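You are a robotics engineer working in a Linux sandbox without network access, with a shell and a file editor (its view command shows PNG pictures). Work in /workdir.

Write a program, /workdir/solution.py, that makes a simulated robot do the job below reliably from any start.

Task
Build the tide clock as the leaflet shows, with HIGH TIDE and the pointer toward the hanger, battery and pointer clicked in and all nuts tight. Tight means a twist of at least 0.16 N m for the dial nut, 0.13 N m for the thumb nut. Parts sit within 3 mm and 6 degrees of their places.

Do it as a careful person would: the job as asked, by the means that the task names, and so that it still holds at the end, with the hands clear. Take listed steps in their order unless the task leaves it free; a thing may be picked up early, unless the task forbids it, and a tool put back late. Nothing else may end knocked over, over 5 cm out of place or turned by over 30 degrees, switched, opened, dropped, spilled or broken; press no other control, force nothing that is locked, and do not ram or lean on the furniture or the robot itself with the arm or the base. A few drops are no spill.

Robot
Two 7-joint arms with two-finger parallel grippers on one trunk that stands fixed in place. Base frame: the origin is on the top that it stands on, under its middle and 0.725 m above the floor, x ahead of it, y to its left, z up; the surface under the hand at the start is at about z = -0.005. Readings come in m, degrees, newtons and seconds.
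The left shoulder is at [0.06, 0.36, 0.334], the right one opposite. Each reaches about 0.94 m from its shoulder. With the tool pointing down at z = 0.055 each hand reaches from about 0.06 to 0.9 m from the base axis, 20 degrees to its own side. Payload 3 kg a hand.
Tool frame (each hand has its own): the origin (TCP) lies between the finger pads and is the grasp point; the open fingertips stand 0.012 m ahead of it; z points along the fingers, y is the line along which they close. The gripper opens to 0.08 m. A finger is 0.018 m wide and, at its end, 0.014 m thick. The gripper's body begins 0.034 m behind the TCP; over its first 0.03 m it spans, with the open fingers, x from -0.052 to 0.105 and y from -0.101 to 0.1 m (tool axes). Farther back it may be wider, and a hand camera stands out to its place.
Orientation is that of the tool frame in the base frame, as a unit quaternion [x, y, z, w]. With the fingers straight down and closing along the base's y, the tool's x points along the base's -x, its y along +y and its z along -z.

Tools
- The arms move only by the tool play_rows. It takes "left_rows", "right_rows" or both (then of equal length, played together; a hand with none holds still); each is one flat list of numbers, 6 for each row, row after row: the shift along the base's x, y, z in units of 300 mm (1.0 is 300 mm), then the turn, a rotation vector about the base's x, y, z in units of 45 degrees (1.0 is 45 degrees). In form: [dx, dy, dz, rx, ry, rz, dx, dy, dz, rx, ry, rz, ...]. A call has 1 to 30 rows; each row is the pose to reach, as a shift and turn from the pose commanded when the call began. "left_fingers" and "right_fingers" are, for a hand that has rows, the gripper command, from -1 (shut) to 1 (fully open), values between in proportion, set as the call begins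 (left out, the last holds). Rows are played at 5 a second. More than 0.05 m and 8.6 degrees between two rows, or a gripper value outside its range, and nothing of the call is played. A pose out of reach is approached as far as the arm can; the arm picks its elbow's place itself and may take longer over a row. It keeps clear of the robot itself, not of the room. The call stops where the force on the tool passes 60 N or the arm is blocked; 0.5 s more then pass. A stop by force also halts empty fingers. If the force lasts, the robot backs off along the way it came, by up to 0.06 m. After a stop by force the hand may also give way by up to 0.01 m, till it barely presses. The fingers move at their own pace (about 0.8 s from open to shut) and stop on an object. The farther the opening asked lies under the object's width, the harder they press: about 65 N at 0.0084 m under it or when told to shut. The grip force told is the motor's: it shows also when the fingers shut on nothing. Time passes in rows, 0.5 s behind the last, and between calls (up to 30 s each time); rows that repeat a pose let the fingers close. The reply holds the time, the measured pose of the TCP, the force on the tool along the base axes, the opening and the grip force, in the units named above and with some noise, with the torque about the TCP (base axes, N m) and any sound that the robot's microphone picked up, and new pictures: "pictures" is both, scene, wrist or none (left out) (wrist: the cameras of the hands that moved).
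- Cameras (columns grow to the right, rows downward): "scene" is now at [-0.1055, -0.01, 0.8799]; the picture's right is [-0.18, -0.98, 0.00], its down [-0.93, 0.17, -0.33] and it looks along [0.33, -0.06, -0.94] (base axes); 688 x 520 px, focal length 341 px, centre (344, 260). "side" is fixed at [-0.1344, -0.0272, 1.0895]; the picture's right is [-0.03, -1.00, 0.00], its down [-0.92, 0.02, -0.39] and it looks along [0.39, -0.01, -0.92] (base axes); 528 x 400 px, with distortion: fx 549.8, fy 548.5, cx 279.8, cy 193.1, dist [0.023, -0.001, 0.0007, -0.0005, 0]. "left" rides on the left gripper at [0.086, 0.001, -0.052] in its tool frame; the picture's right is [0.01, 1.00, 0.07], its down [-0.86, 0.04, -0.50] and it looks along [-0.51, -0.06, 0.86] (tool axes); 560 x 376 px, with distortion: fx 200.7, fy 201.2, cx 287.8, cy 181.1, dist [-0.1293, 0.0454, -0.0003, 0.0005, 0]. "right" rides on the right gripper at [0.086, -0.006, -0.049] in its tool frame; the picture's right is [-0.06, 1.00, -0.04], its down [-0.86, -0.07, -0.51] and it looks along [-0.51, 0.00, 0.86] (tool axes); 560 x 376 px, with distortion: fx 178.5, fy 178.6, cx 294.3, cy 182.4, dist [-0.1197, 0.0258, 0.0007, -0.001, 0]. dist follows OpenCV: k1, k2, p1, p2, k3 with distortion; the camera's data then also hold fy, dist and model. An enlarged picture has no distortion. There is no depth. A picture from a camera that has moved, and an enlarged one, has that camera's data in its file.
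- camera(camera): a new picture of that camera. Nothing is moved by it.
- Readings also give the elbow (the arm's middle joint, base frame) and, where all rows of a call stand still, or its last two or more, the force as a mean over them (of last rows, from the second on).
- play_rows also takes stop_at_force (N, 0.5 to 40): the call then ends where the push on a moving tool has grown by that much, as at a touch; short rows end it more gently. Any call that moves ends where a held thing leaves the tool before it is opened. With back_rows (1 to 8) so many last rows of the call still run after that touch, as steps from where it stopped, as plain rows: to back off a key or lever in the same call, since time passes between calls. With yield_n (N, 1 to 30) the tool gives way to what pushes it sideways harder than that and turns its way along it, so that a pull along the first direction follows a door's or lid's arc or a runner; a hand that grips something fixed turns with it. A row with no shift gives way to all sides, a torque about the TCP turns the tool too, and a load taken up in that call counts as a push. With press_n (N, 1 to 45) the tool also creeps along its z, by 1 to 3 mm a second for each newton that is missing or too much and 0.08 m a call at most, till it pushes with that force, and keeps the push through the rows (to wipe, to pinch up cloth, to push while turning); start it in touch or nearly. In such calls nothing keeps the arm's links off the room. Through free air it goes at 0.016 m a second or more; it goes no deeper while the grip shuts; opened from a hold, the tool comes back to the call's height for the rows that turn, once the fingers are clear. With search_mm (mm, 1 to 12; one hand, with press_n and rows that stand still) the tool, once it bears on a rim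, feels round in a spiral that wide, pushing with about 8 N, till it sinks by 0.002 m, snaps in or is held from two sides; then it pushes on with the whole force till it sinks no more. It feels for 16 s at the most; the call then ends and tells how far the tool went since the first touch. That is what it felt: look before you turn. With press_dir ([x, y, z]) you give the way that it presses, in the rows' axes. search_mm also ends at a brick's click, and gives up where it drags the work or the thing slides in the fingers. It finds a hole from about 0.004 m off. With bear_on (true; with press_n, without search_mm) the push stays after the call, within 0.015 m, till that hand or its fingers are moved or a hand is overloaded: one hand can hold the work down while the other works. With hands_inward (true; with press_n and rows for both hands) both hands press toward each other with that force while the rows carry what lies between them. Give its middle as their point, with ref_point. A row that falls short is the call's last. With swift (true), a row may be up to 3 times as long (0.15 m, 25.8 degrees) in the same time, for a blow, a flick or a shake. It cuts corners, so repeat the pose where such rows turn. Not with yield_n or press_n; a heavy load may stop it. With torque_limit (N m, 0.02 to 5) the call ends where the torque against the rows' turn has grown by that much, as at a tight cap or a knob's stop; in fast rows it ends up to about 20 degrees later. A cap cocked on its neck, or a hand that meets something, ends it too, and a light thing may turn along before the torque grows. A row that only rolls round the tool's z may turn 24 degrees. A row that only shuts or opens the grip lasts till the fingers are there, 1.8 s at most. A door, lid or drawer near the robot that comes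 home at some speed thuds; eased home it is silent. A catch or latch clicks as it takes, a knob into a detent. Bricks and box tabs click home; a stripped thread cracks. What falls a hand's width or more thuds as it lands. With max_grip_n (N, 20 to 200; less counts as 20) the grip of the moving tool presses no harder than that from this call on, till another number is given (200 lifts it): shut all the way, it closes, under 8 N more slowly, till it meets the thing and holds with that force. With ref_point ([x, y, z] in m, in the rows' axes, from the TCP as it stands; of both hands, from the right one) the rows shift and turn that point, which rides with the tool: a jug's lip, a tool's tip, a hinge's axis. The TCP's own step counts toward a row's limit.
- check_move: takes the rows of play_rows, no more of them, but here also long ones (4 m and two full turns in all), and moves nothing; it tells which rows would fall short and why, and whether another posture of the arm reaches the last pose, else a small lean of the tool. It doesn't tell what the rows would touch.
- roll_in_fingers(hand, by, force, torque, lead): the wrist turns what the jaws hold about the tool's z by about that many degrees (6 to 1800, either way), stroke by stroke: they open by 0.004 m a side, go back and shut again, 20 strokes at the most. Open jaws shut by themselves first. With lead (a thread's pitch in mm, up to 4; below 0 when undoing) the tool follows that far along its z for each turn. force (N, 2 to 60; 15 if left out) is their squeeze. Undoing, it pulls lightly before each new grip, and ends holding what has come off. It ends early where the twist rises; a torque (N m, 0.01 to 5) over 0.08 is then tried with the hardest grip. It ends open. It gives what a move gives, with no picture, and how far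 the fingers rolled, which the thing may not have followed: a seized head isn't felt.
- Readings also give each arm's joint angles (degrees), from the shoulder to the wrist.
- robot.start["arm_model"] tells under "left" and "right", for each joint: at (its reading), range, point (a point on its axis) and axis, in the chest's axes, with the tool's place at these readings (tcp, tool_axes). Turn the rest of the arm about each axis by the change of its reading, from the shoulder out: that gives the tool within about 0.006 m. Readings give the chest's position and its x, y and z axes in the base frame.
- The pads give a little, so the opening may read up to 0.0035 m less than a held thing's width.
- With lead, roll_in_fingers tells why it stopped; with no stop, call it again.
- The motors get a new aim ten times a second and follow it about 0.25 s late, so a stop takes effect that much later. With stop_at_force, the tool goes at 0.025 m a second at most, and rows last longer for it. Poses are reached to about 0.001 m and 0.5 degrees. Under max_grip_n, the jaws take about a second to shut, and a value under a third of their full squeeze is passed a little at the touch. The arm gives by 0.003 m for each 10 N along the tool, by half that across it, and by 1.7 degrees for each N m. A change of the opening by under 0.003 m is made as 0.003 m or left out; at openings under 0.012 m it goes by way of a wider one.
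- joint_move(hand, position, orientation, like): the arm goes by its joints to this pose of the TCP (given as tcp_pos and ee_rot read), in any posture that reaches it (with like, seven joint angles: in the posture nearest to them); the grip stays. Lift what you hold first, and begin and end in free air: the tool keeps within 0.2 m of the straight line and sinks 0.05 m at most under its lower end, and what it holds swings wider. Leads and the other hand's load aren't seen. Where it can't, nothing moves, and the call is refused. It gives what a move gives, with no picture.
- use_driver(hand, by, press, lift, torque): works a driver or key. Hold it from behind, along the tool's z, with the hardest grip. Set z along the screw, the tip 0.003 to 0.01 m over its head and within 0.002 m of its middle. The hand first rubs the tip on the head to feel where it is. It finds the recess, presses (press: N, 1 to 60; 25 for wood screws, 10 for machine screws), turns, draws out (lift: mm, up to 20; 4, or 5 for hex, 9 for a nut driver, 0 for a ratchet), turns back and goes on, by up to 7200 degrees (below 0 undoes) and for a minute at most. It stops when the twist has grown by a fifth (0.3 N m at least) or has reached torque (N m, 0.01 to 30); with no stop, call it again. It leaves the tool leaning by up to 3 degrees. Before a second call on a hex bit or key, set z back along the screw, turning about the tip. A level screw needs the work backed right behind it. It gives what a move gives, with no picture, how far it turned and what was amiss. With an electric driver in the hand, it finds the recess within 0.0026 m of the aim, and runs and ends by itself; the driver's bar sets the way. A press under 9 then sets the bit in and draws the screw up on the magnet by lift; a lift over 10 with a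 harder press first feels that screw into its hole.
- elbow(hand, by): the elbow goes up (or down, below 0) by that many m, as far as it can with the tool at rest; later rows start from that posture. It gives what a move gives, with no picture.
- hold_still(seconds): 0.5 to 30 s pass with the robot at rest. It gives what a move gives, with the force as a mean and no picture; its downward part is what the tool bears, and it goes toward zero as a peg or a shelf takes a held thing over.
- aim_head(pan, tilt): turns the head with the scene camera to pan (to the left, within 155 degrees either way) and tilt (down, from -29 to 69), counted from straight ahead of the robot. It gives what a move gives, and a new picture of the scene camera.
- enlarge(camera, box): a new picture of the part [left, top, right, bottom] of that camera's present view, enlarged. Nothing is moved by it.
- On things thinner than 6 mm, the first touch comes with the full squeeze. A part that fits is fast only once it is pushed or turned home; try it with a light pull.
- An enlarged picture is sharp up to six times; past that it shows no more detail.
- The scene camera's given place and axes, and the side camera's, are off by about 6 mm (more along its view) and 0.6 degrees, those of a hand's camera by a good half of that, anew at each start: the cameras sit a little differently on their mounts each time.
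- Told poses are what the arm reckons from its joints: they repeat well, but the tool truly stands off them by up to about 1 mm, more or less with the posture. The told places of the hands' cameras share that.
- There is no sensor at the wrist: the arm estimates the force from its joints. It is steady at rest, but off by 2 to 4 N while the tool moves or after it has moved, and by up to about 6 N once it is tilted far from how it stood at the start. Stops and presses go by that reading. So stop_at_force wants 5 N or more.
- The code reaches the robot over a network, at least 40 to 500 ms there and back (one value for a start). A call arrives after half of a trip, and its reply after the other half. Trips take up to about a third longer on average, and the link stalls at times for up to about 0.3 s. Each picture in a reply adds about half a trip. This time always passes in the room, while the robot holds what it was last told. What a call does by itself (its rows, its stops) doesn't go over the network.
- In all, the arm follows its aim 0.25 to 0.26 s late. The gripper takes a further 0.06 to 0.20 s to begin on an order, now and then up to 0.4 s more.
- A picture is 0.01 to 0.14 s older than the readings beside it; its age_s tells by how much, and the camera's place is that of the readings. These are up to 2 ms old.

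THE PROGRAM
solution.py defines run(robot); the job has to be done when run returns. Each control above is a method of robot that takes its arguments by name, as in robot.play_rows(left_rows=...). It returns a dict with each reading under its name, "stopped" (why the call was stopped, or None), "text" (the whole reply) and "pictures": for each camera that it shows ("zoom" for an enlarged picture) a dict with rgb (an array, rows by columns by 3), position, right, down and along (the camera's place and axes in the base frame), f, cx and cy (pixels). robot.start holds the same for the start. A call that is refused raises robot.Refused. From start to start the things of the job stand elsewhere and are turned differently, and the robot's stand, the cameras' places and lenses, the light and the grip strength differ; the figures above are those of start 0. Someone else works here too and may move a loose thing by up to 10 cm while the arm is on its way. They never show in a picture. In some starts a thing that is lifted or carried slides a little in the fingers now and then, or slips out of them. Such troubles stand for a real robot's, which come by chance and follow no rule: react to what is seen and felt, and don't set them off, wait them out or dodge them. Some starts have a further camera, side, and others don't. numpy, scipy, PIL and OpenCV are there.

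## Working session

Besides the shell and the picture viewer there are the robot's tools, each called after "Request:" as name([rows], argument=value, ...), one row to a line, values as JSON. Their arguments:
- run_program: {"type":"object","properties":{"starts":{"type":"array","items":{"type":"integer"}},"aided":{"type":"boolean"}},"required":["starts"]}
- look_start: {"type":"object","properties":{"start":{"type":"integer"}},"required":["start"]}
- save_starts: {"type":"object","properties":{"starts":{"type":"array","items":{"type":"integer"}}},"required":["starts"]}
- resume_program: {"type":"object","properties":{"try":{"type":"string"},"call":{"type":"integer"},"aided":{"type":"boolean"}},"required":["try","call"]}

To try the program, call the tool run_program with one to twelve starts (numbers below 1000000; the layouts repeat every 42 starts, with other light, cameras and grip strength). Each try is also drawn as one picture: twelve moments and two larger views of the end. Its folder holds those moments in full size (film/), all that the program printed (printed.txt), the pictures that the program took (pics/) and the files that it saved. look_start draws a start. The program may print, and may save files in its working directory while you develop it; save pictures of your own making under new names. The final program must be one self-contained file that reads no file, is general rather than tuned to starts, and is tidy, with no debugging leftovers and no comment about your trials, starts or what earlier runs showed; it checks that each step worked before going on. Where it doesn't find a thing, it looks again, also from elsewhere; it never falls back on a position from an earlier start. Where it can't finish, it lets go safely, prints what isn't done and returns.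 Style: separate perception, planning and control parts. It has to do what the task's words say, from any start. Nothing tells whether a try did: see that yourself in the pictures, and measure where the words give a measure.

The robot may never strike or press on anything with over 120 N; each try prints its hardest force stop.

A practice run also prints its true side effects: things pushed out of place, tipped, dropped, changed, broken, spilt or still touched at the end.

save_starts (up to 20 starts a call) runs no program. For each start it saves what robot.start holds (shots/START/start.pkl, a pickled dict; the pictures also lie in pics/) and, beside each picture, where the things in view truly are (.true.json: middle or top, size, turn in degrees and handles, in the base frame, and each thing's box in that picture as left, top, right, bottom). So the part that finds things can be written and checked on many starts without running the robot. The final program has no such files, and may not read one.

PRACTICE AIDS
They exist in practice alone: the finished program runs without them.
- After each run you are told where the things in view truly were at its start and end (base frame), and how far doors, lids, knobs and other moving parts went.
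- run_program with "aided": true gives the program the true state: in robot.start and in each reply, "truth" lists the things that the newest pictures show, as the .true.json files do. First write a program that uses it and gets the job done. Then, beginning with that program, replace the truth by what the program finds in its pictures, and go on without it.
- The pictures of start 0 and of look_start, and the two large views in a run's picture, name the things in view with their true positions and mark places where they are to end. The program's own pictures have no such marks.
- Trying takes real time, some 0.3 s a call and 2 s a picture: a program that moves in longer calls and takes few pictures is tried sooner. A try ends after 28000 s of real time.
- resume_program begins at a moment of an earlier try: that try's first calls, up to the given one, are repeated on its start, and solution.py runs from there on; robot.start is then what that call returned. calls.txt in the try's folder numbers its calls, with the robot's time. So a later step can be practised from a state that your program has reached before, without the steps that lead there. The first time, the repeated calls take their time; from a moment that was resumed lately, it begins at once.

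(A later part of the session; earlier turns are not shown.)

```bash
cd /workdir && wc -l src/*.py && cat src/a_head.py src/b_shape.py src/c_models.py
```

```text
   108 src/a_head.py
   171 src/b_shape.py
   257 src/c_models.py
   194 src/d_fit.py
   208 src/e_spot.py
   230 src/g_room.py
   162 src/h_plan.py
   224 src/k_arm.py
   250 src/m_look.py
   314 src/p_job.py
  2118 total
"""Builds the tide clock: movement, battery, dial, dial nut, pointer, ring and two thumb nuts.

The file has five parts: geometry, part models, perception, planning, and control with the job.
Lengths are in metres, except in the part models, which are drawn in millimetres at nominal size.
"""
import itertools
import math
from dataclasses import dataclass, field, replace
from functools import cached_property, lru_cache

import cv2
import numpy as np
from scipy.spatial.transform import Rotation

MM = 0.001
HANDS = ("left", "right")
UP = np.array([0.0, 0.0, 1.0])


# ======================================================================================
# Geometry
# ======================================================================================

def vec(*values):
    return np.array(values, float)


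def unit(v):
    return v / np.maximum(np.linalg.norm(v, axis=-1, keepdims=True), 1e-12)


def wrap(angle, period=360.0):
    return (angle + period / 2) % period - period / 2


def turn(rotvec):
    """Rotation matrix of a rotation vector in degrees."""
    return cv2.Rodrigues(np.radians(np.asarray(rotvec, float)))[0]


def turn_between(start, end):
    """Rotation vector in degrees, in base axes, that takes one orientation to another."""
    return Rotation.from_matrix(end @ start.T).as_rotvec(degrees=True)


def heading(angle):
    return vec(math.cos(math.radians(angle)), math.sin(math.radians(angle)), 0)


def bearing(v):
    return math.degrees(math.atan2(v[1], v[0]))


def flat_distance(a, b):
    return math.hypot(a[0] - b[0], a[1] - b[1])


def pointing_down(yaw, pitch=0.0):
    """Tool orientation with its x axis at a heading, then pitched about the closing line."""
    return turn((0, 0, yaw)) @ np.diag([1.0, -1.0, -1.0]) @ turn((0, pitch, 0))


@dataclass
class Pose:
    p: np.ndarray
    R: np.ndarray = field(default_factory=lambda: np.eye(3))

    @staticmethod
    def upright(p, yaw=0.0):
        return Pose(np.array(p, float), turn((0, 0, yaw)))

    @property
    def yaw(self):
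        return bearing(self.R[:, 0])

    @property
    def tilt(self):
        return math.degrees(math.acos(np.clip(self.R[2, 2], -1, 1)))

    def __matmul__(self, other):
        return Pose(self.p + self.R @ other.p, self.R @ other.R)

    def inverse(self):
        return Pose(-self.R.T @ self.p, self.R.T)

    def apply(self, points):
        return np.asarray(points, float) @ self.R.T + self.p

    def local(self, points):
        return (np.asarray(points, float) - self.p) @ self.R

    def shifted(self, offset):
        return Pose(self.p + offset, self.R)

    def raised(self, height):
        return self.shifted(UP * height)

    def at_height(self, z):
        return self.raised(z - self.p[2])

    def nudged(self, step):
        """Shifted by step[:3] and turned about its own origin by step[3:6], in base axes."""
        return Pose(self.p + step[:3], turn(step[3:6]) @ self.R)

    def toward(self, other, share):
        return self.nudged(share * np.r_[other.p - self.p, turn_between(self.R, other.R)])


# ======================================================================================
# Part models
# ======================================================================================

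def around(radius, z, count=12):
    a = (np.arange(count) + 0.5) * 2 * np.pi / count
    return np.c_[radius * np.cos(a), radius * np.sin(a), np.full(count, z)]


def lattice(xs, ys, zs):
    return np.stack(np.meshgrid(xs, ys, zs, indexing="ij"), axis=-1).reshape(-1, 3).astype(float)


class Shape:
    """The drawing of a thing: samples of its edges and round outlines, of its colours, and its solids.

    Telling edges are the few that set the thing apart from a turned or a similar one.
    """

    def __init__(self):
        self.points = np.zeros((0, 3))
        self.tangents = np.zeros((0, 3))
        self.offsets = np.zeros(0)
        self.telling = np.zeros(0, bool)
        self.tubes = []
        self.boxes = []
        self.paints = []

    def _add(self, points, tangents, offset, telling):
        self.points = np.vstack([self.points, points])
        self.tangents = np.vstack([self.tangents, np.broadcast_to(tangents, points.shape)])
        self.offsets = np.r_[self.offsets, np.broadcast_to(offset, len(points))]
        self.telling = np.r_[self.telling, np.broadcast_to(telling, len(points))]
        return self

    def circle(self, radius, z, count, at=(0, 0), telling=False):
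        return self._add(around(radius, z, count) + (*at, 0), np.cross(UP, around(1, 0, count)), 0.0, telling)

    def hoop(self, radius, centre, count):
        """A circle about the x axis."""
        spokes = np.roll(around(1, 0, count), 1, axis=1)
        return self._add(radius * spokes + centre, np.cross((1, 0, 0), spokes), 0.0, False)

    def line(self, a, b, count, offset=0.0, telling=False):
        a, b = vec(*a), vec(*b)
        return self._add(a + np.outer((np.arange(count) + 0.5) / count, b - a), unit(b - a), offset, telling)

    def rod(self, a, b, radius, count, telling=False):
        """Both flanks of a cylinder, which lie wherever the line of sight grazes it."""
        return self.line(a, b, count, radius, telling).line(a, b, count, -radius, telling)

    def ball(self, radius, z, count):
        """The outline of a ball on the z axis."""
        return self._add(np.tile(UP * z, (count, 1)), around(1, 0, count), radius, False)

    def tube(self, inner, outer, low, high, at=(0, 0)):
        self.tubes.append((at[0], at[1], inner, outer, low, high))
        return self

    def box(self, corner, opposite):
        self.boxes.append((np.minimum(corner, opposite), np.maximum(corner, opposite)))
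        return self

    def paint(self, colour, *points):
        """Notes where a colour shows. The first two paints of a shape must hold however it is turned."""
        self.paints.append((colour, np.vstack(points)))
        return self

    def join(self, other, offset=(0, 0, 0), yaw=0.0):
        """Takes in the edges and solids of another shape, which may be turned by a few degrees."""
        pose, (x, y, z) = Pose.upright(offset, yaw), offset
        self.tubes += [(a + x, b + y, inner, outer, low + z, high + z) for a, b, inner, outer, low, high in other.tubes]
        self.boxes += [(low + offset, high + offset) for low, high in other.boxes]
        return self._add(pose.apply(other.points), other.tangents @ pose.R.T, other.offsets, other.telling)

    def outline(self, eye):
        return self.points + unit(np.cross(self.tangents, eye - self.points)) * self.offsets[:, None]

    @cached_property
    def radius(self):
        return max([math.hypot(a, b) + outer for a, b, _, outer, _, _ in self.tubes]
                   + [math.hypot(*np.maximum(-low, high)[:2]) for low, high in self.boxes])

    @cached_property
    def height(self):
        return max([tube[5] for tube in self.tubes] + [high[2] for _, high in self.boxes])

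    @cached_property
    def chunks(self):
        """The solids as the corners of convex pieces."""
        pieces = [lattice(*zip(low, high)) for low, high in self.boxes]
        for a, b, inner, outer, low, high in self.tubes:
            rims = np.array([around(r, z, 24) + (a, b, 0) for r in (inner, outer) for z in (low, high)])
            pieces += [rims[:, [k - 1, k]] for k in range(24)] if inner else [rims]
        return [piece.reshape(-1, 3) for piece in pieces]

    def distance(self, points, horizon):
        """A lower bound of each point's distance from the solids, below 0 inside; rough beyond the horizon."""
        result = np.maximum(np.hypot(points[..., 0], points[..., 1]) - self.radius, points[..., 2] - self.height)
        near = result < horizon
        if near.any():
            x, y, z = points[near].T
            gaps = []
            for a, b, inner, outer, low, high in self.tubes:
                r = np.hypot(x - a, y - b)
                gaps.append(np.max([r - outer, inner - r if inner else r - outer, low - z, z - high], axis=0))
            for low, high in self.boxes:
                gaps.append(np.max([low[0] - x, x - high[0], low[1] - y, y - high[1], low[2] - z, z - high[2]], axis=0))
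            result[near] = np.min(gaps, axis=0)
        return result

    def hides(self, points, eye):
        """Which points have a solid between them and the eye."""
        ray = eye - points
        ray = np.where(np.abs(ray) < 1e-9, 1e-9, ray)
        start = 0.8 / np.linalg.norm(ray, axis=1)
        hidden = np.zeros(len(points), bool)
        for low, high in self.boxes:
            a, b = (low - points) / ray, (high - points) / ray
            hidden |= np.maximum(np.minimum(a, b).max(axis=1), start) < np.minimum(np.maximum(a, b).min(axis=1), 1)
        square = (ray[:, :2] ** 2).sum(axis=1)
        for x, y, inner, outer, low, high in self.tubes:
            nearest = (((x, y) - points[:, :2]) * ray[:, :2]).sum(axis=1) / square
            miss = ((points[:, :2] - (x, y) + nearest[:, None] * ray[:, :2]) ** 2).sum(axis=1)
            bore, whole = (np.sqrt(np.maximum(radius ** 2 - miss, 0) / square) for radius in (inner, outer))
            a, b = (low - points[:, 2]) / ray[:, 2], (high - points[:, 2]) / ray[:, 2]
            enters = np.max([np.minimum(a, b), nearest - whole, start], axis=0)
            leaves = np.minimum(np.minimum(np.maximum(a, b), nearest + whole), 1)
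            hidden |= (enters < leaves) & ((enters < nearest - bore) | (leaves > nearest + bore))
        return hidden


@dataclass(eq=False)
class Body:
    """A shape at a place in the room; size is its scale against the nominal drawing."""
    shape: Shape
    pose: Pose
    size: float = 1.0

    def to_room(self, points):
        return self.pose.apply(np.asarray(points, float) * (self.size * MM))

    def to_drawing(self, points):
        return self.pose.local(points) / (self.size * MM)

    def distance(self, points, horizon=0.04):
        return self.shape.distance(self.to_drawing(points), horizon / MM) * (self.size * MM)

    @property
    def edges(self):
        return self.to_room(self.shape.points)

    @property
    def radius(self):
        return self.shape.radius * self.size * MM

    @property
    def top(self):
        return self.pose.p[2] + self.shape.height * self.size * MM

    def at(self, pose):
        return Body(self.shape, pose, self.size)

    def swung(self, pivot, angle):
        """Turned about the upright line through a point."""
        return self.at(Pose.upright(pivot, angle) @ self.pose.shifted(-pivot))

    def nudged(self, step):
        return Body(self.shape, self.pose.nudged(step), self.size + step[6])


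SIDES = (-1, 1)
STUD_X = 69.0


def draw_case():
    shape = Shape().tube(55.8, 78, 0, 33).tube(55.8, 80, 0, 31).tube(0, 80, 0, 6).box((-12, 78, 0), (12, 122, 6.5))
    shape.circle(80, 31, 72).circle(55.8, 33, 72)
    shape.circle(3.6, 6.7, 12, (0, 110), telling=True).line((-11, 122, 6.7), (11, 122, 6.7), 6, telling=True)
    for a in SIDES:
        stud = (a * STUD_X, 0)
        shape.rod((*stud, 36), (*stud, 64), 2.95, 14, telling=True).circle(2.05, 66, 10, stud).tube(0, 2.6, 33, 65.5, stud)
        shape.line((a * 12, 82, 6.7), (a * 12, 121, 6.7), 12, telling=True)
        for b, edge in itertools.product(SIDES, (29.5, 32.5)):
            shape.line((a * 17, b * edge - 4, 10.7), (a * 28.5, b * edge - 4, 10.7), 3)
            shape.line((a * edge, b * 17 - 4, 10.7), (a * edge, b * 28.5 - 4, 10.7), 3)
    return (shape.paint("warm", around(60, 33), around(76, 33)).paint("table", around(100, 15, 16))
            .paint("not table", around(35, 33)).paint("brass", lattice((-8, 8), (98, 107, 117), 6.7))
            .paint("not table", lattice((-8, 8), (98, 107, 117), 6.7)))


def draw_movement():
    shape = Shape().box((-28.3, -32.3, 0), (28.3, 24.3, 10.4))
    shape.tube(0, 7.8, 0, 26.3).rod((0, 0, 12), (0, 0, 25), 8.1, 6).circle(8.1, 26.3, 24)
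    shape.tube(0, 3.7, 0, 37.2).rod((0, 0, 27), (0, 0, 37), 4, 10, telling=True).circle(4, 26.4, 16, telling=True)
    shape.tube(0, 1.7, 0, 47).rod((0, 0, 39), (0, 0, 47), 2, 8, telling=True).circle(2, 38.5, 12, telling=True)
    for a in SIDES:
        for z in (0.3, 10.5):
            shape.line((a * 28.6, -31, z), (a * 28.6, 23, z), 14).line((-27, a * 28.6 - 4, z), (27, a * 28.6 - 4, z), 14)
        shape.box((a * 26, -26.8, 10), (a * 28.3, -15.2, 19.9))
        for x in (25.8, 28.5):
            shape.line((a * x, -26, 20), (a * x, -16, 20), 6)
        for b in SIDES:
            shape.line((a * 26.2, b * 6 - 21, 20), (a * 27.8, b * 6 - 21, 20), 2)
            shape.box((a * 14, b * 7.4 - 21, 10), (a * 20, b * 10.3 - 21, 18))
    return (shape.paint("dark", around(21, 10)).paint("table", around(50, 5, 16))
            .paint("dark", lattice((-23, 23), (-29, 21), 10))
            .paint("not dark", lattice((-35, 35), (-8, 12), 5), lattice((-16, 16), (-40, 31), 5))
            .paint("brass", lattice(0, 0, (28, 31, 34))).paint("bright", lattice((-27, 27), (-24, -21, -18), 19.5)))


def draw_battery():
    shape = Shape().rod((-24, 0, 7), (24, 0, 7), 7, 24)
    for x in (-25, 11, 25):
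        shape.hoop(7, (x, 0, 7), 28)
    for wide, high in ((6.3, 2.5), (4.8, 4.8), (2.5, 6.3)):
        shape.box((-24.8, -wide, 7 - high), (24.8, wide, 7 + high))
    return (shape.paint("blue", around(3.5, 7, 6)).paint("table", around(34, 7))
            .paint("blue", lattice((-21, -14, -7, 6), (-4, 4), 7)).paint("not blue", lattice((-32, 19), (-3, 3), 7))
            .paint("not table", lattice((17, 20), (-3, 0, 3), 7)))


def draw_dial():
    shape = Shape().tube(60, 63, 0, 12).tube(4.2, 63, 0, 3)
    shape.circle(63, 12, 72).circle(60, 12, 72).circle(63, 0, 36).circle(4.2, 3, 16)
    for a in SIDES:
        shape.line((a * 7, 0, 3), (a * 46, 0, 3), 14, telling=True)
    half = lattice((-36, -24, 24, 36), (3, 16, 21), 3)
    return (shape.paint("pale", around(30, 6), around(55, 9)).paint("table", around(74, 6, 16))
            .paint("cream", half).paint("sky", half * (1, -1, 1)))


def draw_nut(radius, face, height, hole, colour):
    shape = Shape().tube(hole, radius - 0.5, 0, height - 0.5).rod((0, 0, 1), (0, 0, height - 1.5), radius, 8)
    shape.circle(face, height, 36).circle(hole, height, 24).circle(radius, 0.3, 24)
    return shape.paint(colour, around((hole + face) / 2, height)).paint("table", around(radius + 7, height / 2, 16))


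def draw_pointer():
    shape = Shape().tube(0, 6.2, 0, 8).tube(0, 5, 0, 10.5).tube(0, 2, 0, 12.7)
    shape.box((-2.7, -17.7, 0.2), (2.7, 36, 1.5)).box((-0.3, 36, 0.2), (0.3, 50, 1.5))
    shape.rod((0, 0, 1), (0, 0, 6), 6.5, 8).circle(6.5, 0.2, 24).ball(6.5, 6.9, 32)
    for z in (0.1, 1.7):
        shape.line((-3, -18, z), (3, -18, z), 4)
        for a in SIDES:
            shape.line((a * 3, 8, z), (a * 3, 35.7, z), 10).line((a * 3, 35.7, z), (0, 52, z), 6)
            shape.line((a * 2.7, -7, z), (a * 4, -18, z), 4)
    return (shape.paint("dark", around(3.5, 5, 6)).paint("not dark", around(14, 5, 16))
            .paint("dark", lattice(0, (-14, 14, 22, 30, 38), 1))
            .paint("not dark", lattice((-7, 7), (20, 30, 40), 1), lattice(0, (-26, -34), 1)))


def draw_ring():
    shape = Shape().tube(58.2, 77.8, 11, 18.9).tube(56.1, 79.8, 11, 16.8).tube(64, 79.8, 0, 16.8)
    shape.circle(79.9, 16.8, 72).circle(78, 19, 36).circle(79.9, 0, 36)
    shape.circle(56, 16.9, 72).circle(58, 19, 36).circle(56, 11, 36)
    for a in SIDES:
        shape.circle(3.4, 19, 16, (a * STUD_X, 0), telling=True)
    return (shape.paint("brass", around(59, 18), around(76, 18)).paint("table", around(92, 10, 16))
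            .paint("table", around(44, 15)).paint("not brass", lattice((-STUD_X, STUD_X), (-1, 1), 19)))


def draw_rest():
    """The little cradle in which the battery or the pointer may lie, along x."""
    shape = Shape().box((-14, -15, 0), (14, 15, 6))
    for a in SIDES:
        shape.box((-14, a * 6.7, 6), (14, a * 12, 9))
        shape.line((a * 14, -14, 6), (a * 14, 14, 6), 10).line((a * 14, -14, 0.3), (a * 14, 14, 0.3), 10)
        for y, z in ((15, 0.3), (15, 6), (12, 9), (6.7, 9)):
            shape.line((-13, a * y, z), (13, a * y, z), 10)
    return (shape.paint("warm", around(10, 8)).paint("table", around(27, 4, 16))
            .paint("warm", lattice((-12, 0, 12), (-10, 10), 9)).paint("table", lattice((-10, 0, 10), (-20, 20), 4)))


def draw_leaflet():
    """A board that leans back along +y."""
    shape = Shape()
    corners = [(-210, -96, 2), (210, -96, 2), (210, 92, 265), (-210, 92, 265)]
    for a, b in zip(corners, corners[1:] + corners[:1]):
        shape.line(a, b, 40)
    for share in np.arange(1, 21) / 20:
        shape.box((-209, 188 * share - 94, 0), (209, 97, 263 * share))
    xs = np.linspace(-195, 195, 9)
    return (shape.paint("not table", lattice(xs, -88, 12), lattice((-195, 195), -70, 38))
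            .paint("table", lattice(xs, -110, 0)).paint("table", lattice((-226, 226), (-85, -70), 20)))


def draw_post():
    """The post that carries the head."""
    return Shape().tube(0, 50, -15, 55).box((-65, -24, 92), (66, 24, 124)).tube(0, 28, 0, 380, (-20, 0))


def draw_trunk():
    """The post and the feet of the arms, as far as they hide the table."""
    shape = draw_post()
    for a in SIDES:
        shape.box((-110, a * 250, -15), (140, a * 470, 0)).box((-90, a * 270, 0), (90, a * 450, 50))
        shape.tube(0, 72, 0, 140, (60, a * 360)).tube(0, 58, 0, 380, (60, a * 360))
    return shape


def draw_column():
    """The room round an arm's foot and shoulder that the robot keeps its hands out of."""
    shape = Shape().tube(0, 96, -15, 146).tube(0, 66, 0, 400)
    for y in (-86, -43, 43, 86):
        shape.tube(0, 54, 290, 390, (0, y))
    return shape


def draw_walls(depth, width):
    """The walls behind and beside a table, about the table's middle."""
    shape = Shape().box((depth / 2, -2000, -100), (2000, 2000, 2000))
    for a in SIDES:
        shape.box((-2000, a * (width / 2 + 140), -100), (2000, a * 2000, 2000))
    return shape


@lru_cache(maxsize=None)
def draw_fingers(opening):
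    """The fingers in the tool frame, at an opening in whole millimetres."""
    shape, half = Shape(), opening / 2
    for a in SIDES:
        shape.box((-9, a * half, -9), (9, a * (half + 14), 12))
        shape.box((-10, a * (half + 6), -21), (10, a * (half + 22), -9))
        shape.box((-10.5, a * (half + 12), -34), (10.5, a * (half + 31), -21))
    return shape


def draw_palm():
    """The gripper's body with its camera, in the tool frame."""
    return (Shape().box((-22, -102, -100), (22, 102, -34)).box((-32, -102, -100), (32, 102, -60))
            .box((-53, -45, -110), (-22, 45, -50)).box((22, -24, -100), (110, 24, -42)))


@dataclass(frozen=True)
class Grip:
    """A way to hold a part, in its drawing: the spot between the fingertips, the width there, and the tool's turn."""
    spot: tuple
    width: float
    yaw: float
    cost: float = 0.0
    pitch: float = 0.0


def grips_all_round(tips, width):
    return [Grip((0, 0, tips), width, yaw) for yaw in range(0, 360, 15)]


def grips_on_wall(radius, tips, width):
    """Grips across a round wall; those far from the studs are best."""
    return [Grip((*(radius * heading(angle))[:2], tips), width, angle + 90 * a, 0.6 * abs(heading(angle)[0]))
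            for angle in range(0, 360, 15) for a in SIDES]


@dataclass(eq=False)
class Kind:
    """A kind of thing. It looks the same after a turn by symmetry (0 if it is round), and lies at one of the heights.

    The grips are fit for putting it into the clock, the spare grips only for moving it about the table.
    """
    name: str
    shape: Shape
    symmetry: float
    grips: list = field(default_factory=list)
    spare_grips: list = field(default_factory=list)
    heights: tuple = (0,)


@dataclass(eq=False)
class Thing:
    """One thing of a kind, where it was last seen, and how sure that sighting was."""
    kind: Kind
    body: Body
    score: float = 1.0


@dataclass(eq=False)
class Seat:
    """Where a part belongs, in the case's drawing.

    On its way down its foot may first meet something at the height entry. Below the height inside it has found
    its way in, and it comes to rest at about landing, from where it is pressed or screwed home.
    A part on the shaft follows the movement's play in the case.
    """
    name: str
    kind: Kind
    place: tuple
    entry: float
    inside: float
    landing: float
    on_shaft: bool = False


REST_FLOOR = 6.0
CASE = Kind("case", draw_case(), 360)
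RING = Kind("ring", draw_ring(), 180, grips_on_wall(67.5, 6, 23.6))
DIAL = Kind("dial", draw_dial(), 360, grips_on_wall(61.5, 5, 3))
MOVEMENT = Kind("movement", draw_movement(), 360, grips_all_round(28, 8))
BATTERY = Kind("battery", draw_battery(), 360, [Grip((18.8 * a, 0, 4), 14, yaw) for a in SIDES for yaw in (0, 180)],
               [Grip((0, 0, 4), 50 if yaw % 180 else 14, yaw) for yaw in range(0, 360, 90)], (0, REST_FLOOR))
POINTER = Kind("pointer", draw_pointer(), 360, [Grip((0, 0, 4), 12.5, yaw) for yaw in (90, 270)],
               grips_all_round(4, 12.5), (0, REST_FLOOR))
THUMB_NUT = Kind("thumb nut", draw_nut(10.3, 9.8, 13, 3.25, "brass"), 0, grips_all_round(6, 20))
DIAL_NUT = Kind("dial nut", draw_nut(9.2, 8.45, 8.5, 4.28, "steel"), 0, grips_all_round(2.5, 17.5))
REST = Kind("rest", draw_rest(), 180)
KINDS = (RING, DIAL, MOVEMENT, BATTERY, POINTER, THUMB_NUT, DIAL_NUT, REST)

SEATS = (
    Seat("movement", MOVEMENT, (0, 0, 6), 10.7, 8.7, 6.5),
    Seat("battery", BATTERY, (0, -21, 17.4), 27, 25, 22, on_shaft=True),
    Seat("dial", DIAL, (0, 0, 33), 54, 38, 33, on_shaft=True),
    Seat("dial nut", DIAL_NUT, (0, 0, 36), 54, 47, 41.5, on_shaft=True),
    Seat("pointer", POINTER, (0, 0, 46.2), 54, 51, 47, on_shaft=True),
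    Seat("ring", RING, (0, 0, 34), 66, 39, 34),
    Seat("first thumb nut", THUMB_NUT, (STUD_X, 0, 53), 66, 64.5, 58.5),
    Seat("second thumb nut", THUMB_NUT, (-STUD_X, 0, 53), 66, 64.5, 58.5),
)
RIM_HEIGHT, PLAY = 33.0, 1.2
LEAFLET = draw_leaflet()
TABLE_SIZE = (0.83, 1.25)
NOMINAL_LEVEL = -0.005
PALM = draw_palm()
ORIGIN = Pose(np.zeros(3))
POST, TRUNK = Body(draw_post(), ORIGIN), Body(draw_trunk(), ORIGIN)
SHOULDERS = {"left": vec(0.06, 0.36, 0.334), "right": vec(0.06, -0.36, 0.334)}
COLUMNS = {hand: Body(draw_column(), Pose(SHOULDERS[hand]).at_height(0)) for hand in HANDS}
```

```bash
cd /workdir && cat src/d_fit.py
```

```text
# ======================================================================================
# Perception: fitting a model's edges to pictures
# ======================================================================================

def camera_pose(picture):
    axes = np.c_[picture["right"], picture["down"], picture["along"]]
    return Pose(vec(*picture["position"]), Rotation.from_matrix(axes).as_matrix())


class View:
    """An undistorted picture with its camera.

    error is the camera's offset from its told place, and screens are bodies that ride before its lens.
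    """

    def __init__(self, picture, error, screens=()):
        self.screens = screens
        self.rgb = np.ascontiguousarray(picture["rgb"])
        self.told = camera_pose(picture)
        self.focal = float(picture["f"])
        self.centre = vec(picture["cx"], picture["cy"]) - 0.5
        self.smooth = cv2.GaussianBlur(self.rgb.astype(np.float32), (0, 0), 0.8)
        self.correct(error)

    def correct(self, error):
        self.pose = self.told @ Pose(error[:3], turn(error[3:]))

    def project(self, points):
        local = self.pose.local(points)
        return local[..., :2] / np.maximum(local[..., 2:], 1e-3) * self.focal + self.centre

    def pixels_per_metre(self, points):
        return self.focal / np.maximum(self.pose.local(points)[..., 2], 1e-3)

    def shows(self, pixels, border=2):
        rows, columns = self.rgb.shape[:2]
        return ((pixels[..., 0] >= border) & (pixels[..., 0] < columns - 1 - border)
                & (pixels[..., 1] >= border) & (pixels[..., 1] < rows - 1 - border))

    def sample(self, pixels):
        grid = pixels.reshape(len(pixels), -1, 2).astype(np.float32)
        colours = cv2.remap(self.smooth, grid, None, cv2.INTER_LINEAR, borderMode=cv2.BORDER_REPLICATE)
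        return colours.reshape(pixels.shape[:-1] + (3,))

    def slide_to_height(self, point, z):
        """The point at height z that appears at the same pixel as the given one."""
        ray = point - self.pose.p
        return self.pose.p + ray * (z - self.pose.p[2]) / ray[2]

    def sees(self, points, bodies):
        """Which points lie in the picture and behind none of the bodies."""
        free = self.shows(self.project(points))
        for body in (*self.screens, *bodies):
            free &= ~body.shape.hides(body.to_drawing(points), body.to_drawing(self.pose.p))
        return free


def contrast(before, after):
    """Step between two colours against their brightness; a change of hue counts more than a shadow."""
    step = after - before
    grey = step.mean(axis=-1)
    tint = step - grey[..., None]
    return np.sqrt(grey ** 2 + 2.0 * (tint ** 2).sum(axis=-1)), (before + after).mean(axis=-1) / 2 + 30.0


class Trace:
    """The visible edge samples of a body in one view."""

    def __init__(self, body, view, screens):
        self.view = view
        drawn = body.shape.outline(body.to_drawing(view.pose.p))
        room = body.to_room(drawn)
        self.index = np.flatnonzero(view.sees(room, [body, *screens]))
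        self.drawn, room = drawn[self.index], room[self.index]
        self.pixels = view.project(room)
        ahead = room + body.shape.tangents[self.index] @ body.pose.R.T * 1e-4
        self.along = unit(view.project(ahead) - self.pixels)
        self.across = self.along[:, ::-1] * (1, -1)
        self.density = view.pixels_per_metre(room)

    def shift(self, body):
        """How far each sample moves across its edge, in pixels, with the body at another place."""
        return ((self.view.project(body.to_room(self.drawn)) - self.pixels) * self.across).sum(axis=1)

    def support(self, pixels, width):
        """Mean evidence of edges for each set of sample places in pixels (sets by samples by 2)."""
        def strength(direction):
            step, level = contrast(self.view.sample(pixels - direction * width),
                                   self.view.sample(pixels + direction * width))
            return step / level
        evidence = np.maximum(strength(self.across) - strength(self.along), 0)
        return (evidence / (evidence + 0.12) * self.view.shows(pixels)).mean(axis=1)

    def nearest_edges(self, reach):
        """Offset in pixels from each sample to its likeliest edge within reach, and the trust in it."""
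        spread = np.maximum(reach * self.density, 1.0)[:, None]
        half = int(min(2.5 * spread.max(), 45)) + 3
        steps = np.arange(-half, half + 1)
        line = self.pixels[:, None] + self.across[:, None] * steps[:, None]
        profile = np.mean([self.view.sample(line + self.along[:, None] * k) for k in (-3, -1.5, 0, 1.5, 3)], axis=0)
        slope, level = contrast(profile[:, :-2], profile[:, 2:])
        left, middle, right = slope[:, :-2], slope[:, 1:-1], slope[:, 2:]
        peak = (middle >= left) & (middle > right) & self.view.shows(line[:, 2:-2])
        place = steps[2:-2] + 0.5 * (right - left) / np.maximum(2 * middle - left - right, 1e-6) * peak
        strength = (middle / level[:, 1:-1]) ** 2
        clear = peak * strength / (strength + 0.07 ** 2)
        trust = clear * np.exp(-0.5 * (place / spread) ** 2)
        best = (np.arange(len(trust)), (trust * strength ** 0.15).argmax(axis=1))
        return place[best], trust[best]


@dataclass
class Fit:
    body: Body
    camera_error: np.ndarray
    telling: np.ndarray
    trust: np.ndarray

    def score(self):
        """Share of the visible edge samples that the pictures bear out; less if the telling ones are missing."""
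        if len(self.trust) < 4:
            return 0.0
        telling = self.trust[self.telling]
        return float(min(self.trust.mean(), 2 * telling.mean()) if len(telling) > 12 else self.trust.mean())


def search(body, view, span, turns=(0,), screens=(), cells=10):
    """The place within span in the level plane, and among some turns, where most edges are met."""
    ticks = np.linspace(-span, span, 2 * cells + 1)
    shifts = np.array([(x, y, 0) for x in ticks for y in ticks])
    best, found = -1.0, body
    for angle in turns:
        turned = body.nudged(vec(0, 0, 0, 0, 0, angle, 0))
        trace = Trace(turned, view, screens)
        if len(trace.index) < 8:
            continue
        width = max(1.5, 0.8 * span / cells * trace.density.mean())
        support = trace.support(view.project(turned.to_room(trace.drawn) + shifts[:, None]), width)
        if support.max() > best:
            best, found = support.max(), turned.nudged(np.r_[shifts[support.argmax()], 0, 0, 0, 0])
    return found


def likeliest_turn(body, pivot, angles, view, screens):
    """The turn of a body about an upright line at which most edges are met."""
    def support(angle):
        trace = Trace(body.swung(pivot, angle), view, screens)
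        return len(trace.index) and trace.support(trace.pixels[None], max(1.5, 0.8 * MM * trace.density.mean()))[0]
    return max(angles, key=support)


def freedom(xy=0.01, z=0.0, tilt=0.0, yaw=0.0, size=0.0):
    """How far a fit may take a body from the guess (standard deviations)."""
    return vec(xy, xy, z, tilt, tilt, yaw, size)


def fit(body, views, free, screens=(), reach=(1.5, 0.8, 0.4, 0.25), camera=None):
    """Moves a body until its edges lie on those of the views.

    camera, as (error, freedom), lets the error shared by the views be solved along with it.
    """
    error, camera_free = camera or (np.zeros(6), np.zeros(6))
    sigma = np.r_[free, camera_free]
    active = np.flatnonzero(sigma)
    state = np.zeros(13)

    def placed(at):
        if camera:
            for view in views:
                view.correct(error + at[7:])
        return body.nudged(at)

    for radius in np.repeat(reach, 2) * MM:
        now = placed(state)
        traces = [t for t in (Trace(now, view, screens) for view in views) if len(t.index)]
        if not traces:
            return Fit(now, error, np.zeros(0, bool), np.zeros(0))
        offset, trust = map(np.concatenate, zip(*(t.nearest_edges(radius) for t in traces)))
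        noise = np.concatenate([np.maximum(radius * t.density, 1.0) for t in traces])
        slopes = []
        for k in active:
            probe = placed(state + np.eye(13)[k] * sigma[k] * 0.01)
            slopes.append(np.concatenate([t.shift(probe) for t in traces]) / 0.01)
        slopes = np.array(slopes).T
        step = np.zeros(len(active))
        for _ in range(4):
            weight = trust / (noise ** 2 + 4 * (offset - slopes @ step) ** 2)
            step = np.linalg.solve(slopes.T @ (slopes * weight[:, None]) + np.eye(len(active)),
                                   slopes.T @ (weight * offset) - state[active] / sigma[active])
        state[active] += step * sigma[active]
    telling = np.concatenate([body.shape.telling[t.index] for t in traces])
    return Fit(placed(state), error + state[7:], telling, trust)
```

```bash
cd /workdir && cat src/k_arm.py
```

```text
# ======================================================================================
# Control: arms and cameras
# ======================================================================================

GIVE = vec(0.15, 0.15, 0.3) * MM  # how far an arm with its tool pointing down yields for each newton
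TOUCH_FORCE, GUARD_FORCE = 6.0, 10.0
ROLL_STEP = 23.5


class Setback(Exception):
    """A step did not work out and may be tried again."""


class Camera:
    """A camera on a carrier. error is how it truly sits on its mount, tone how the table looks to it."""

    def __init__(self, robot, name, picture, carrier):
        self.robot, self.name = robot, name
        self.mount = carrier.inverse() @ camera_pose(picture)
        self.frame = vec(*picture["rgb"].shape[1::-1])
        self.focal, self.centre = picture["f"], vec(picture["cx"], picture["cy"])
        self.bend = picture.get("dist", (0, 0))[:2]
        self.half_angle = math.degrees(math.atan2(min(self.centre[1], self.frame[1] - self.centre[1]), self.focal))
        self.error = np.zeros(6)
        self.tone = None

    def box(self, carrier, points, margin):
        """The part of the picture that holds some points and a margin round them."""
        local = (carrier @ self.mount).local(points)
        depth = np.maximum(local[:, 2:], 0.03)
        flat = local[:, :2] / depth
        square = np.minimum((flat ** 2).sum(axis=1, keepdims=True), 2.5)
        pixels = flat * (1 + self.bend[0] * square + self.bend[1] * square ** 2) * self.focal + self.centre
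        low = np.clip((pixels - margin * self.focal / depth).min(axis=0), 0, self.frame)
        high = np.clip((pixels + margin * self.focal / depth).max(axis=0), 0, self.frame)
        sides = self.frame * max(*((high - low) / self.frame), 1 / 6)
        corner = np.clip((low + high - sides) / 2, 0, self.frame - sides)
        return *corner, *(corner + sides)

    def look(self, carrier, points=None, margin=0.0, screens=()):
        box = (0, 0, *self.frame) if points is None else self.box(carrier, points, margin)
        reply = self.robot.enlarge(camera=self.name, box=[int(value) for value in box])
        return View(reply["pictures"]["zoom"], self.error, screens)


def encode(start, poses):
    """Poses as the robot's rows, counted from a commanded pose; turns run on past half a circle."""
    rows, last = [], np.zeros(3)
    for pose in poses:
        rotvec = turn_between(start.R, pose.R)
        other = rotvec - 360 * unit(rotvec)
        last = other if np.linalg.norm(other - last) < np.linalg.norm(rotvec - last) else rotvec
        rows += [*((pose.p - start.p) / 0.3), *(last / 45)]
    return [float(value) for value in rows]


class Arm:
    """One arm with its gripper and camera. aim is the pose last commanded, pose the one last measured.

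    load is the thing in the fingers, with its body placed in the tool frame.
    """

    def __init__(self, robot, hand, room):
        self.robot, self.hand, self.room = robot, hand, room
        self.heard_click = False
        self.read(robot.start)
        self.aim = self.pose
        self.camera = Camera(robot, hand, robot.start["pictures"][hand], self.pose)
        self.load = None
        self.parked = False
        self.calibrated = False

    def read(self, reply):
        self.pose = Pose(vec(*reply[self.hand + "_tcp_pos"]), Rotation.from_quat(reply[self.hand + "_ee_rot"]).as_matrix())
        self.elbow = vec(*reply[self.hand + "_elbow"])
        self.force = vec(*reply[self.hand + "_ft_force"])
        self.opening = reply[self.hand + "_grip_width"]
        self.heard_click |= any(line.startswith("heard") and ("snap" in line or "click" in line)
                                for line in reply["text"].splitlines())

    @property
    def bulk(self):
        return Bulk(self.opening, self.load and self.load.body)

    @property
    def fingers(self):
        return Body(draw_fingers(round(self.opening / MM)), self.pose)

    @property
    def carried(self):
        return self.load.body.at(self.pose @ self.load.body.pose)

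    def look(self, points=None, margin=0.0):
        return self.camera.look(self.pose, points, margin, [self.fingers, self.carried] if self.load else [self.fingers])

    def reaches(self, poses):
        """Whether the robot says that it can follow these rows from where it stands."""
        lowest = int(np.argmin([pose.p[2] for pose in poses]))
        picks = sorted({lowest, *np.linspace(len(poses) - 1, 0, 29).round().astype(int)})
        try:
            reply = self.robot.check_move(**{self.hand + "_rows": encode(self.aim, [poses[k] for k in picks])})
        except self.robot.Refused:
            return False
        return "fall short" not in reply["text"]

    def play(self, poses, opening=None, **options):
        """Plays one call of rows and tells why it stopped early, if it did."""
        options[self.hand + "_rows"] = encode(self.aim, poses)
        if opening is not None:
            options[self.hand + "_fingers"] = float(np.clip(opening / 0.04 - 1, -1, 1))
        reply = self.robot.play_rows(**options)
        self.read(reply)
        self.parked = False
        stopped = reply["stopped"]
        if stopped and "row's line" in stopped:
            way = unit(poses[-1].p - self.aim.p)
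            self.aim = Pose(self.aim.p + way * (way @ (self.pose.p - self.aim.p)), poses[-1].R)
        elif stopped or "out of reach" in reply["text"]:
            self.aim = self.pose
        else:
            self.aim = poses[-1]
        return stopped

    def set_fingers(self, opening):
        self.play([self.aim], opening)

    def raise_elbow(self):
        """Brings back an elbow that has drifted aside, and tells how far it then is from the walls."""
        posture = Posture(self.hand, self.aim)
        aside = abs((self.elbow - posture.shoulder) @ heading(posture.swing + 90))
        if aside > (0.04 if self.room.walls.distance(self.elbow[None], 1.0)[0] < 0.3 else 0.12):
            self.read(self.robot.elbow(hand=self.hand, by=0.3))
        return self.room.walls.distance(self.elbow[None], 1.0)[0]

    def follow(self, poses, opening=None, **options):
        """Moves through free air."""
        stopped = self.play(poses, opening, **options)
        if stopped or np.linalg.norm(self.pose.p - poses[-1].p) > 0.006:
            raise Setback(f"the {self.hand} hand did not get through: {stopped or 'out of reach'}")

    def go(self, goal, opening=None):
        """Moves in a straight line; unless that is upward, slowly and ready to stop at a touch."""
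        guard = {} if goal.p[2] > self.aim.p[2] + 0.002 else {"stop_at_force": GUARD_FORCE}
        self.follow(straight(self.aim, goal, 0.025), opening, **guard)

    def way(self, goal, bulk, then=()):
        """Rows that lead to a pose clear of the room, if the robot can follow them and some more."""
        routes = itertools.islice(self.room.routes(self.hand, self.aim, goal, bulk), 6)
        return next((rows for rows in routes if self.reaches([*rows, *then])), None)

    def travel(self, goal, opening=None):
        """Goes to a pose by a clear way, in short legs while the elbow is near a wall; tells if there was a way."""
        slack, bulk = self.raise_elbow(), replace(self.bulk, opening=max(self.opening, opening or 0))
        rows = self.way(goal, bulk)
        if not rows:
            return False
        above = goal.at_height(self.room.travel_height(goal, bulk))
        descends = goal.p[2] < above.p[2] - 0.004
        if descends:
            rows = [row for row in rows if flat_distance(row.p, goal.p) > 1e-5 or row.p[2] > above.p[2] - 1e-5] + [above]
        while rows:
            count = int(np.clip((slack - 0.12) / 0.015, 5, 24))
            self.follow(rows[:count], opening)
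            rows = rows[count:]
            slack = self.raise_elbow() if rows else slack
        if descends:
            self.go(goal)
        return True

    def rise(self, extra=0.0):
        height = self.room.travel_height(self.aim, self.bulk) + extra
        if height > self.aim.p[2]:
            self.go(self.aim.at_height(height))

    def park(self):
        """Takes the arm out of the way of the other one and of the head's view, with its elbow straight up."""
        if self.parked:
            return
        if not any(self.travel(place) for place in self.room.parking_places(self.hand)):
            raise Setback(f"the {self.hand} arm finds no way to its parking place")
        swing = Posture(self.hand, self.aim).swing * -np.sign(SHOULDERS[self.hand][1])
        self.read(self.robot.joint_move(hand=self.hand, position=self.aim.p.tolist(),
                                        orientation=Rotation.from_matrix(self.aim.R).as_quat().tolist(),
                                        like=[float(swing), -35, 0, 121, 0, 94, 0]))
        self.parked = True

    def bear_down(self, force):
        """Aims so far under the tool that the arm's give presses with a force; tells whether something bears it."""
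        depth = force * GIVE[2]
        self.play(straight(self.aim, self.aim.at_height(self.pose.p[2] - depth), 2 * MM))
        return self.pose.p[2] - self.aim.p[2] > 0.55 * depth

    def push(self, force, unloaded):
        """Shifts the aim until the tool pushes with a force, counted from the reading that it gave unloaded."""
        start = self.pose.p
        for _ in range(3):
            missing = force - (unloaded - self.force)
            if np.abs(missing).max() < 3 or np.linalg.norm(self.pose.p - start) > 1.5 * MM:
                return
            self.play(straight(self.aim, self.aim.shifted(np.clip(missing, -25, 25) * GIVE), 2 * MM))

    def ease_off(self):
        self.play([Pose(self.pose.p, self.aim.R)])

    def feel_down(self, z, step=1.5 * MM):
        """Lowers the tool gently toward a height, and tells whether it came to bear on something."""
        while self.aim.p[2] > z + 0.1 * MM:
            stopped = self.play(straight(self.aim, self.aim.at_height(z), step)[:30], stop_at_force=TOUCH_FORCE)
            if stopped and "force" not in stopped:
                raise Setback(f"the {self.hand} hand was stopped on its way down: {stopped}")
            if (stopped or self.pose.p[2] > self.aim.p[2] + 0.8 * MM) and self.bear_down(TOUCH_FORCE):
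                return True
        return False

    def roll(self, angle, first=(), last=(), opening=None):
        """Rolls the upright tool, anticlockwise from above, between some steps given as shifts."""
        count = math.ceil(abs(angle) / ROLL_STEP)
        steps = ([np.r_[shift, 0, 0, 0] for shift in first] + [vec(0, 0, 0, 0, 0, angle / max(count, 1))] * count
                 + [np.r_[shift, 0, 0, 0] for shift in last])
        stopped = self.play(list(itertools.accumulate(steps, Pose.nudged, initial=self.aim))[1:], opening)
        if stopped:
            raise Setback(f"the {self.hand} hand was stopped while turning: {stopped}")
```

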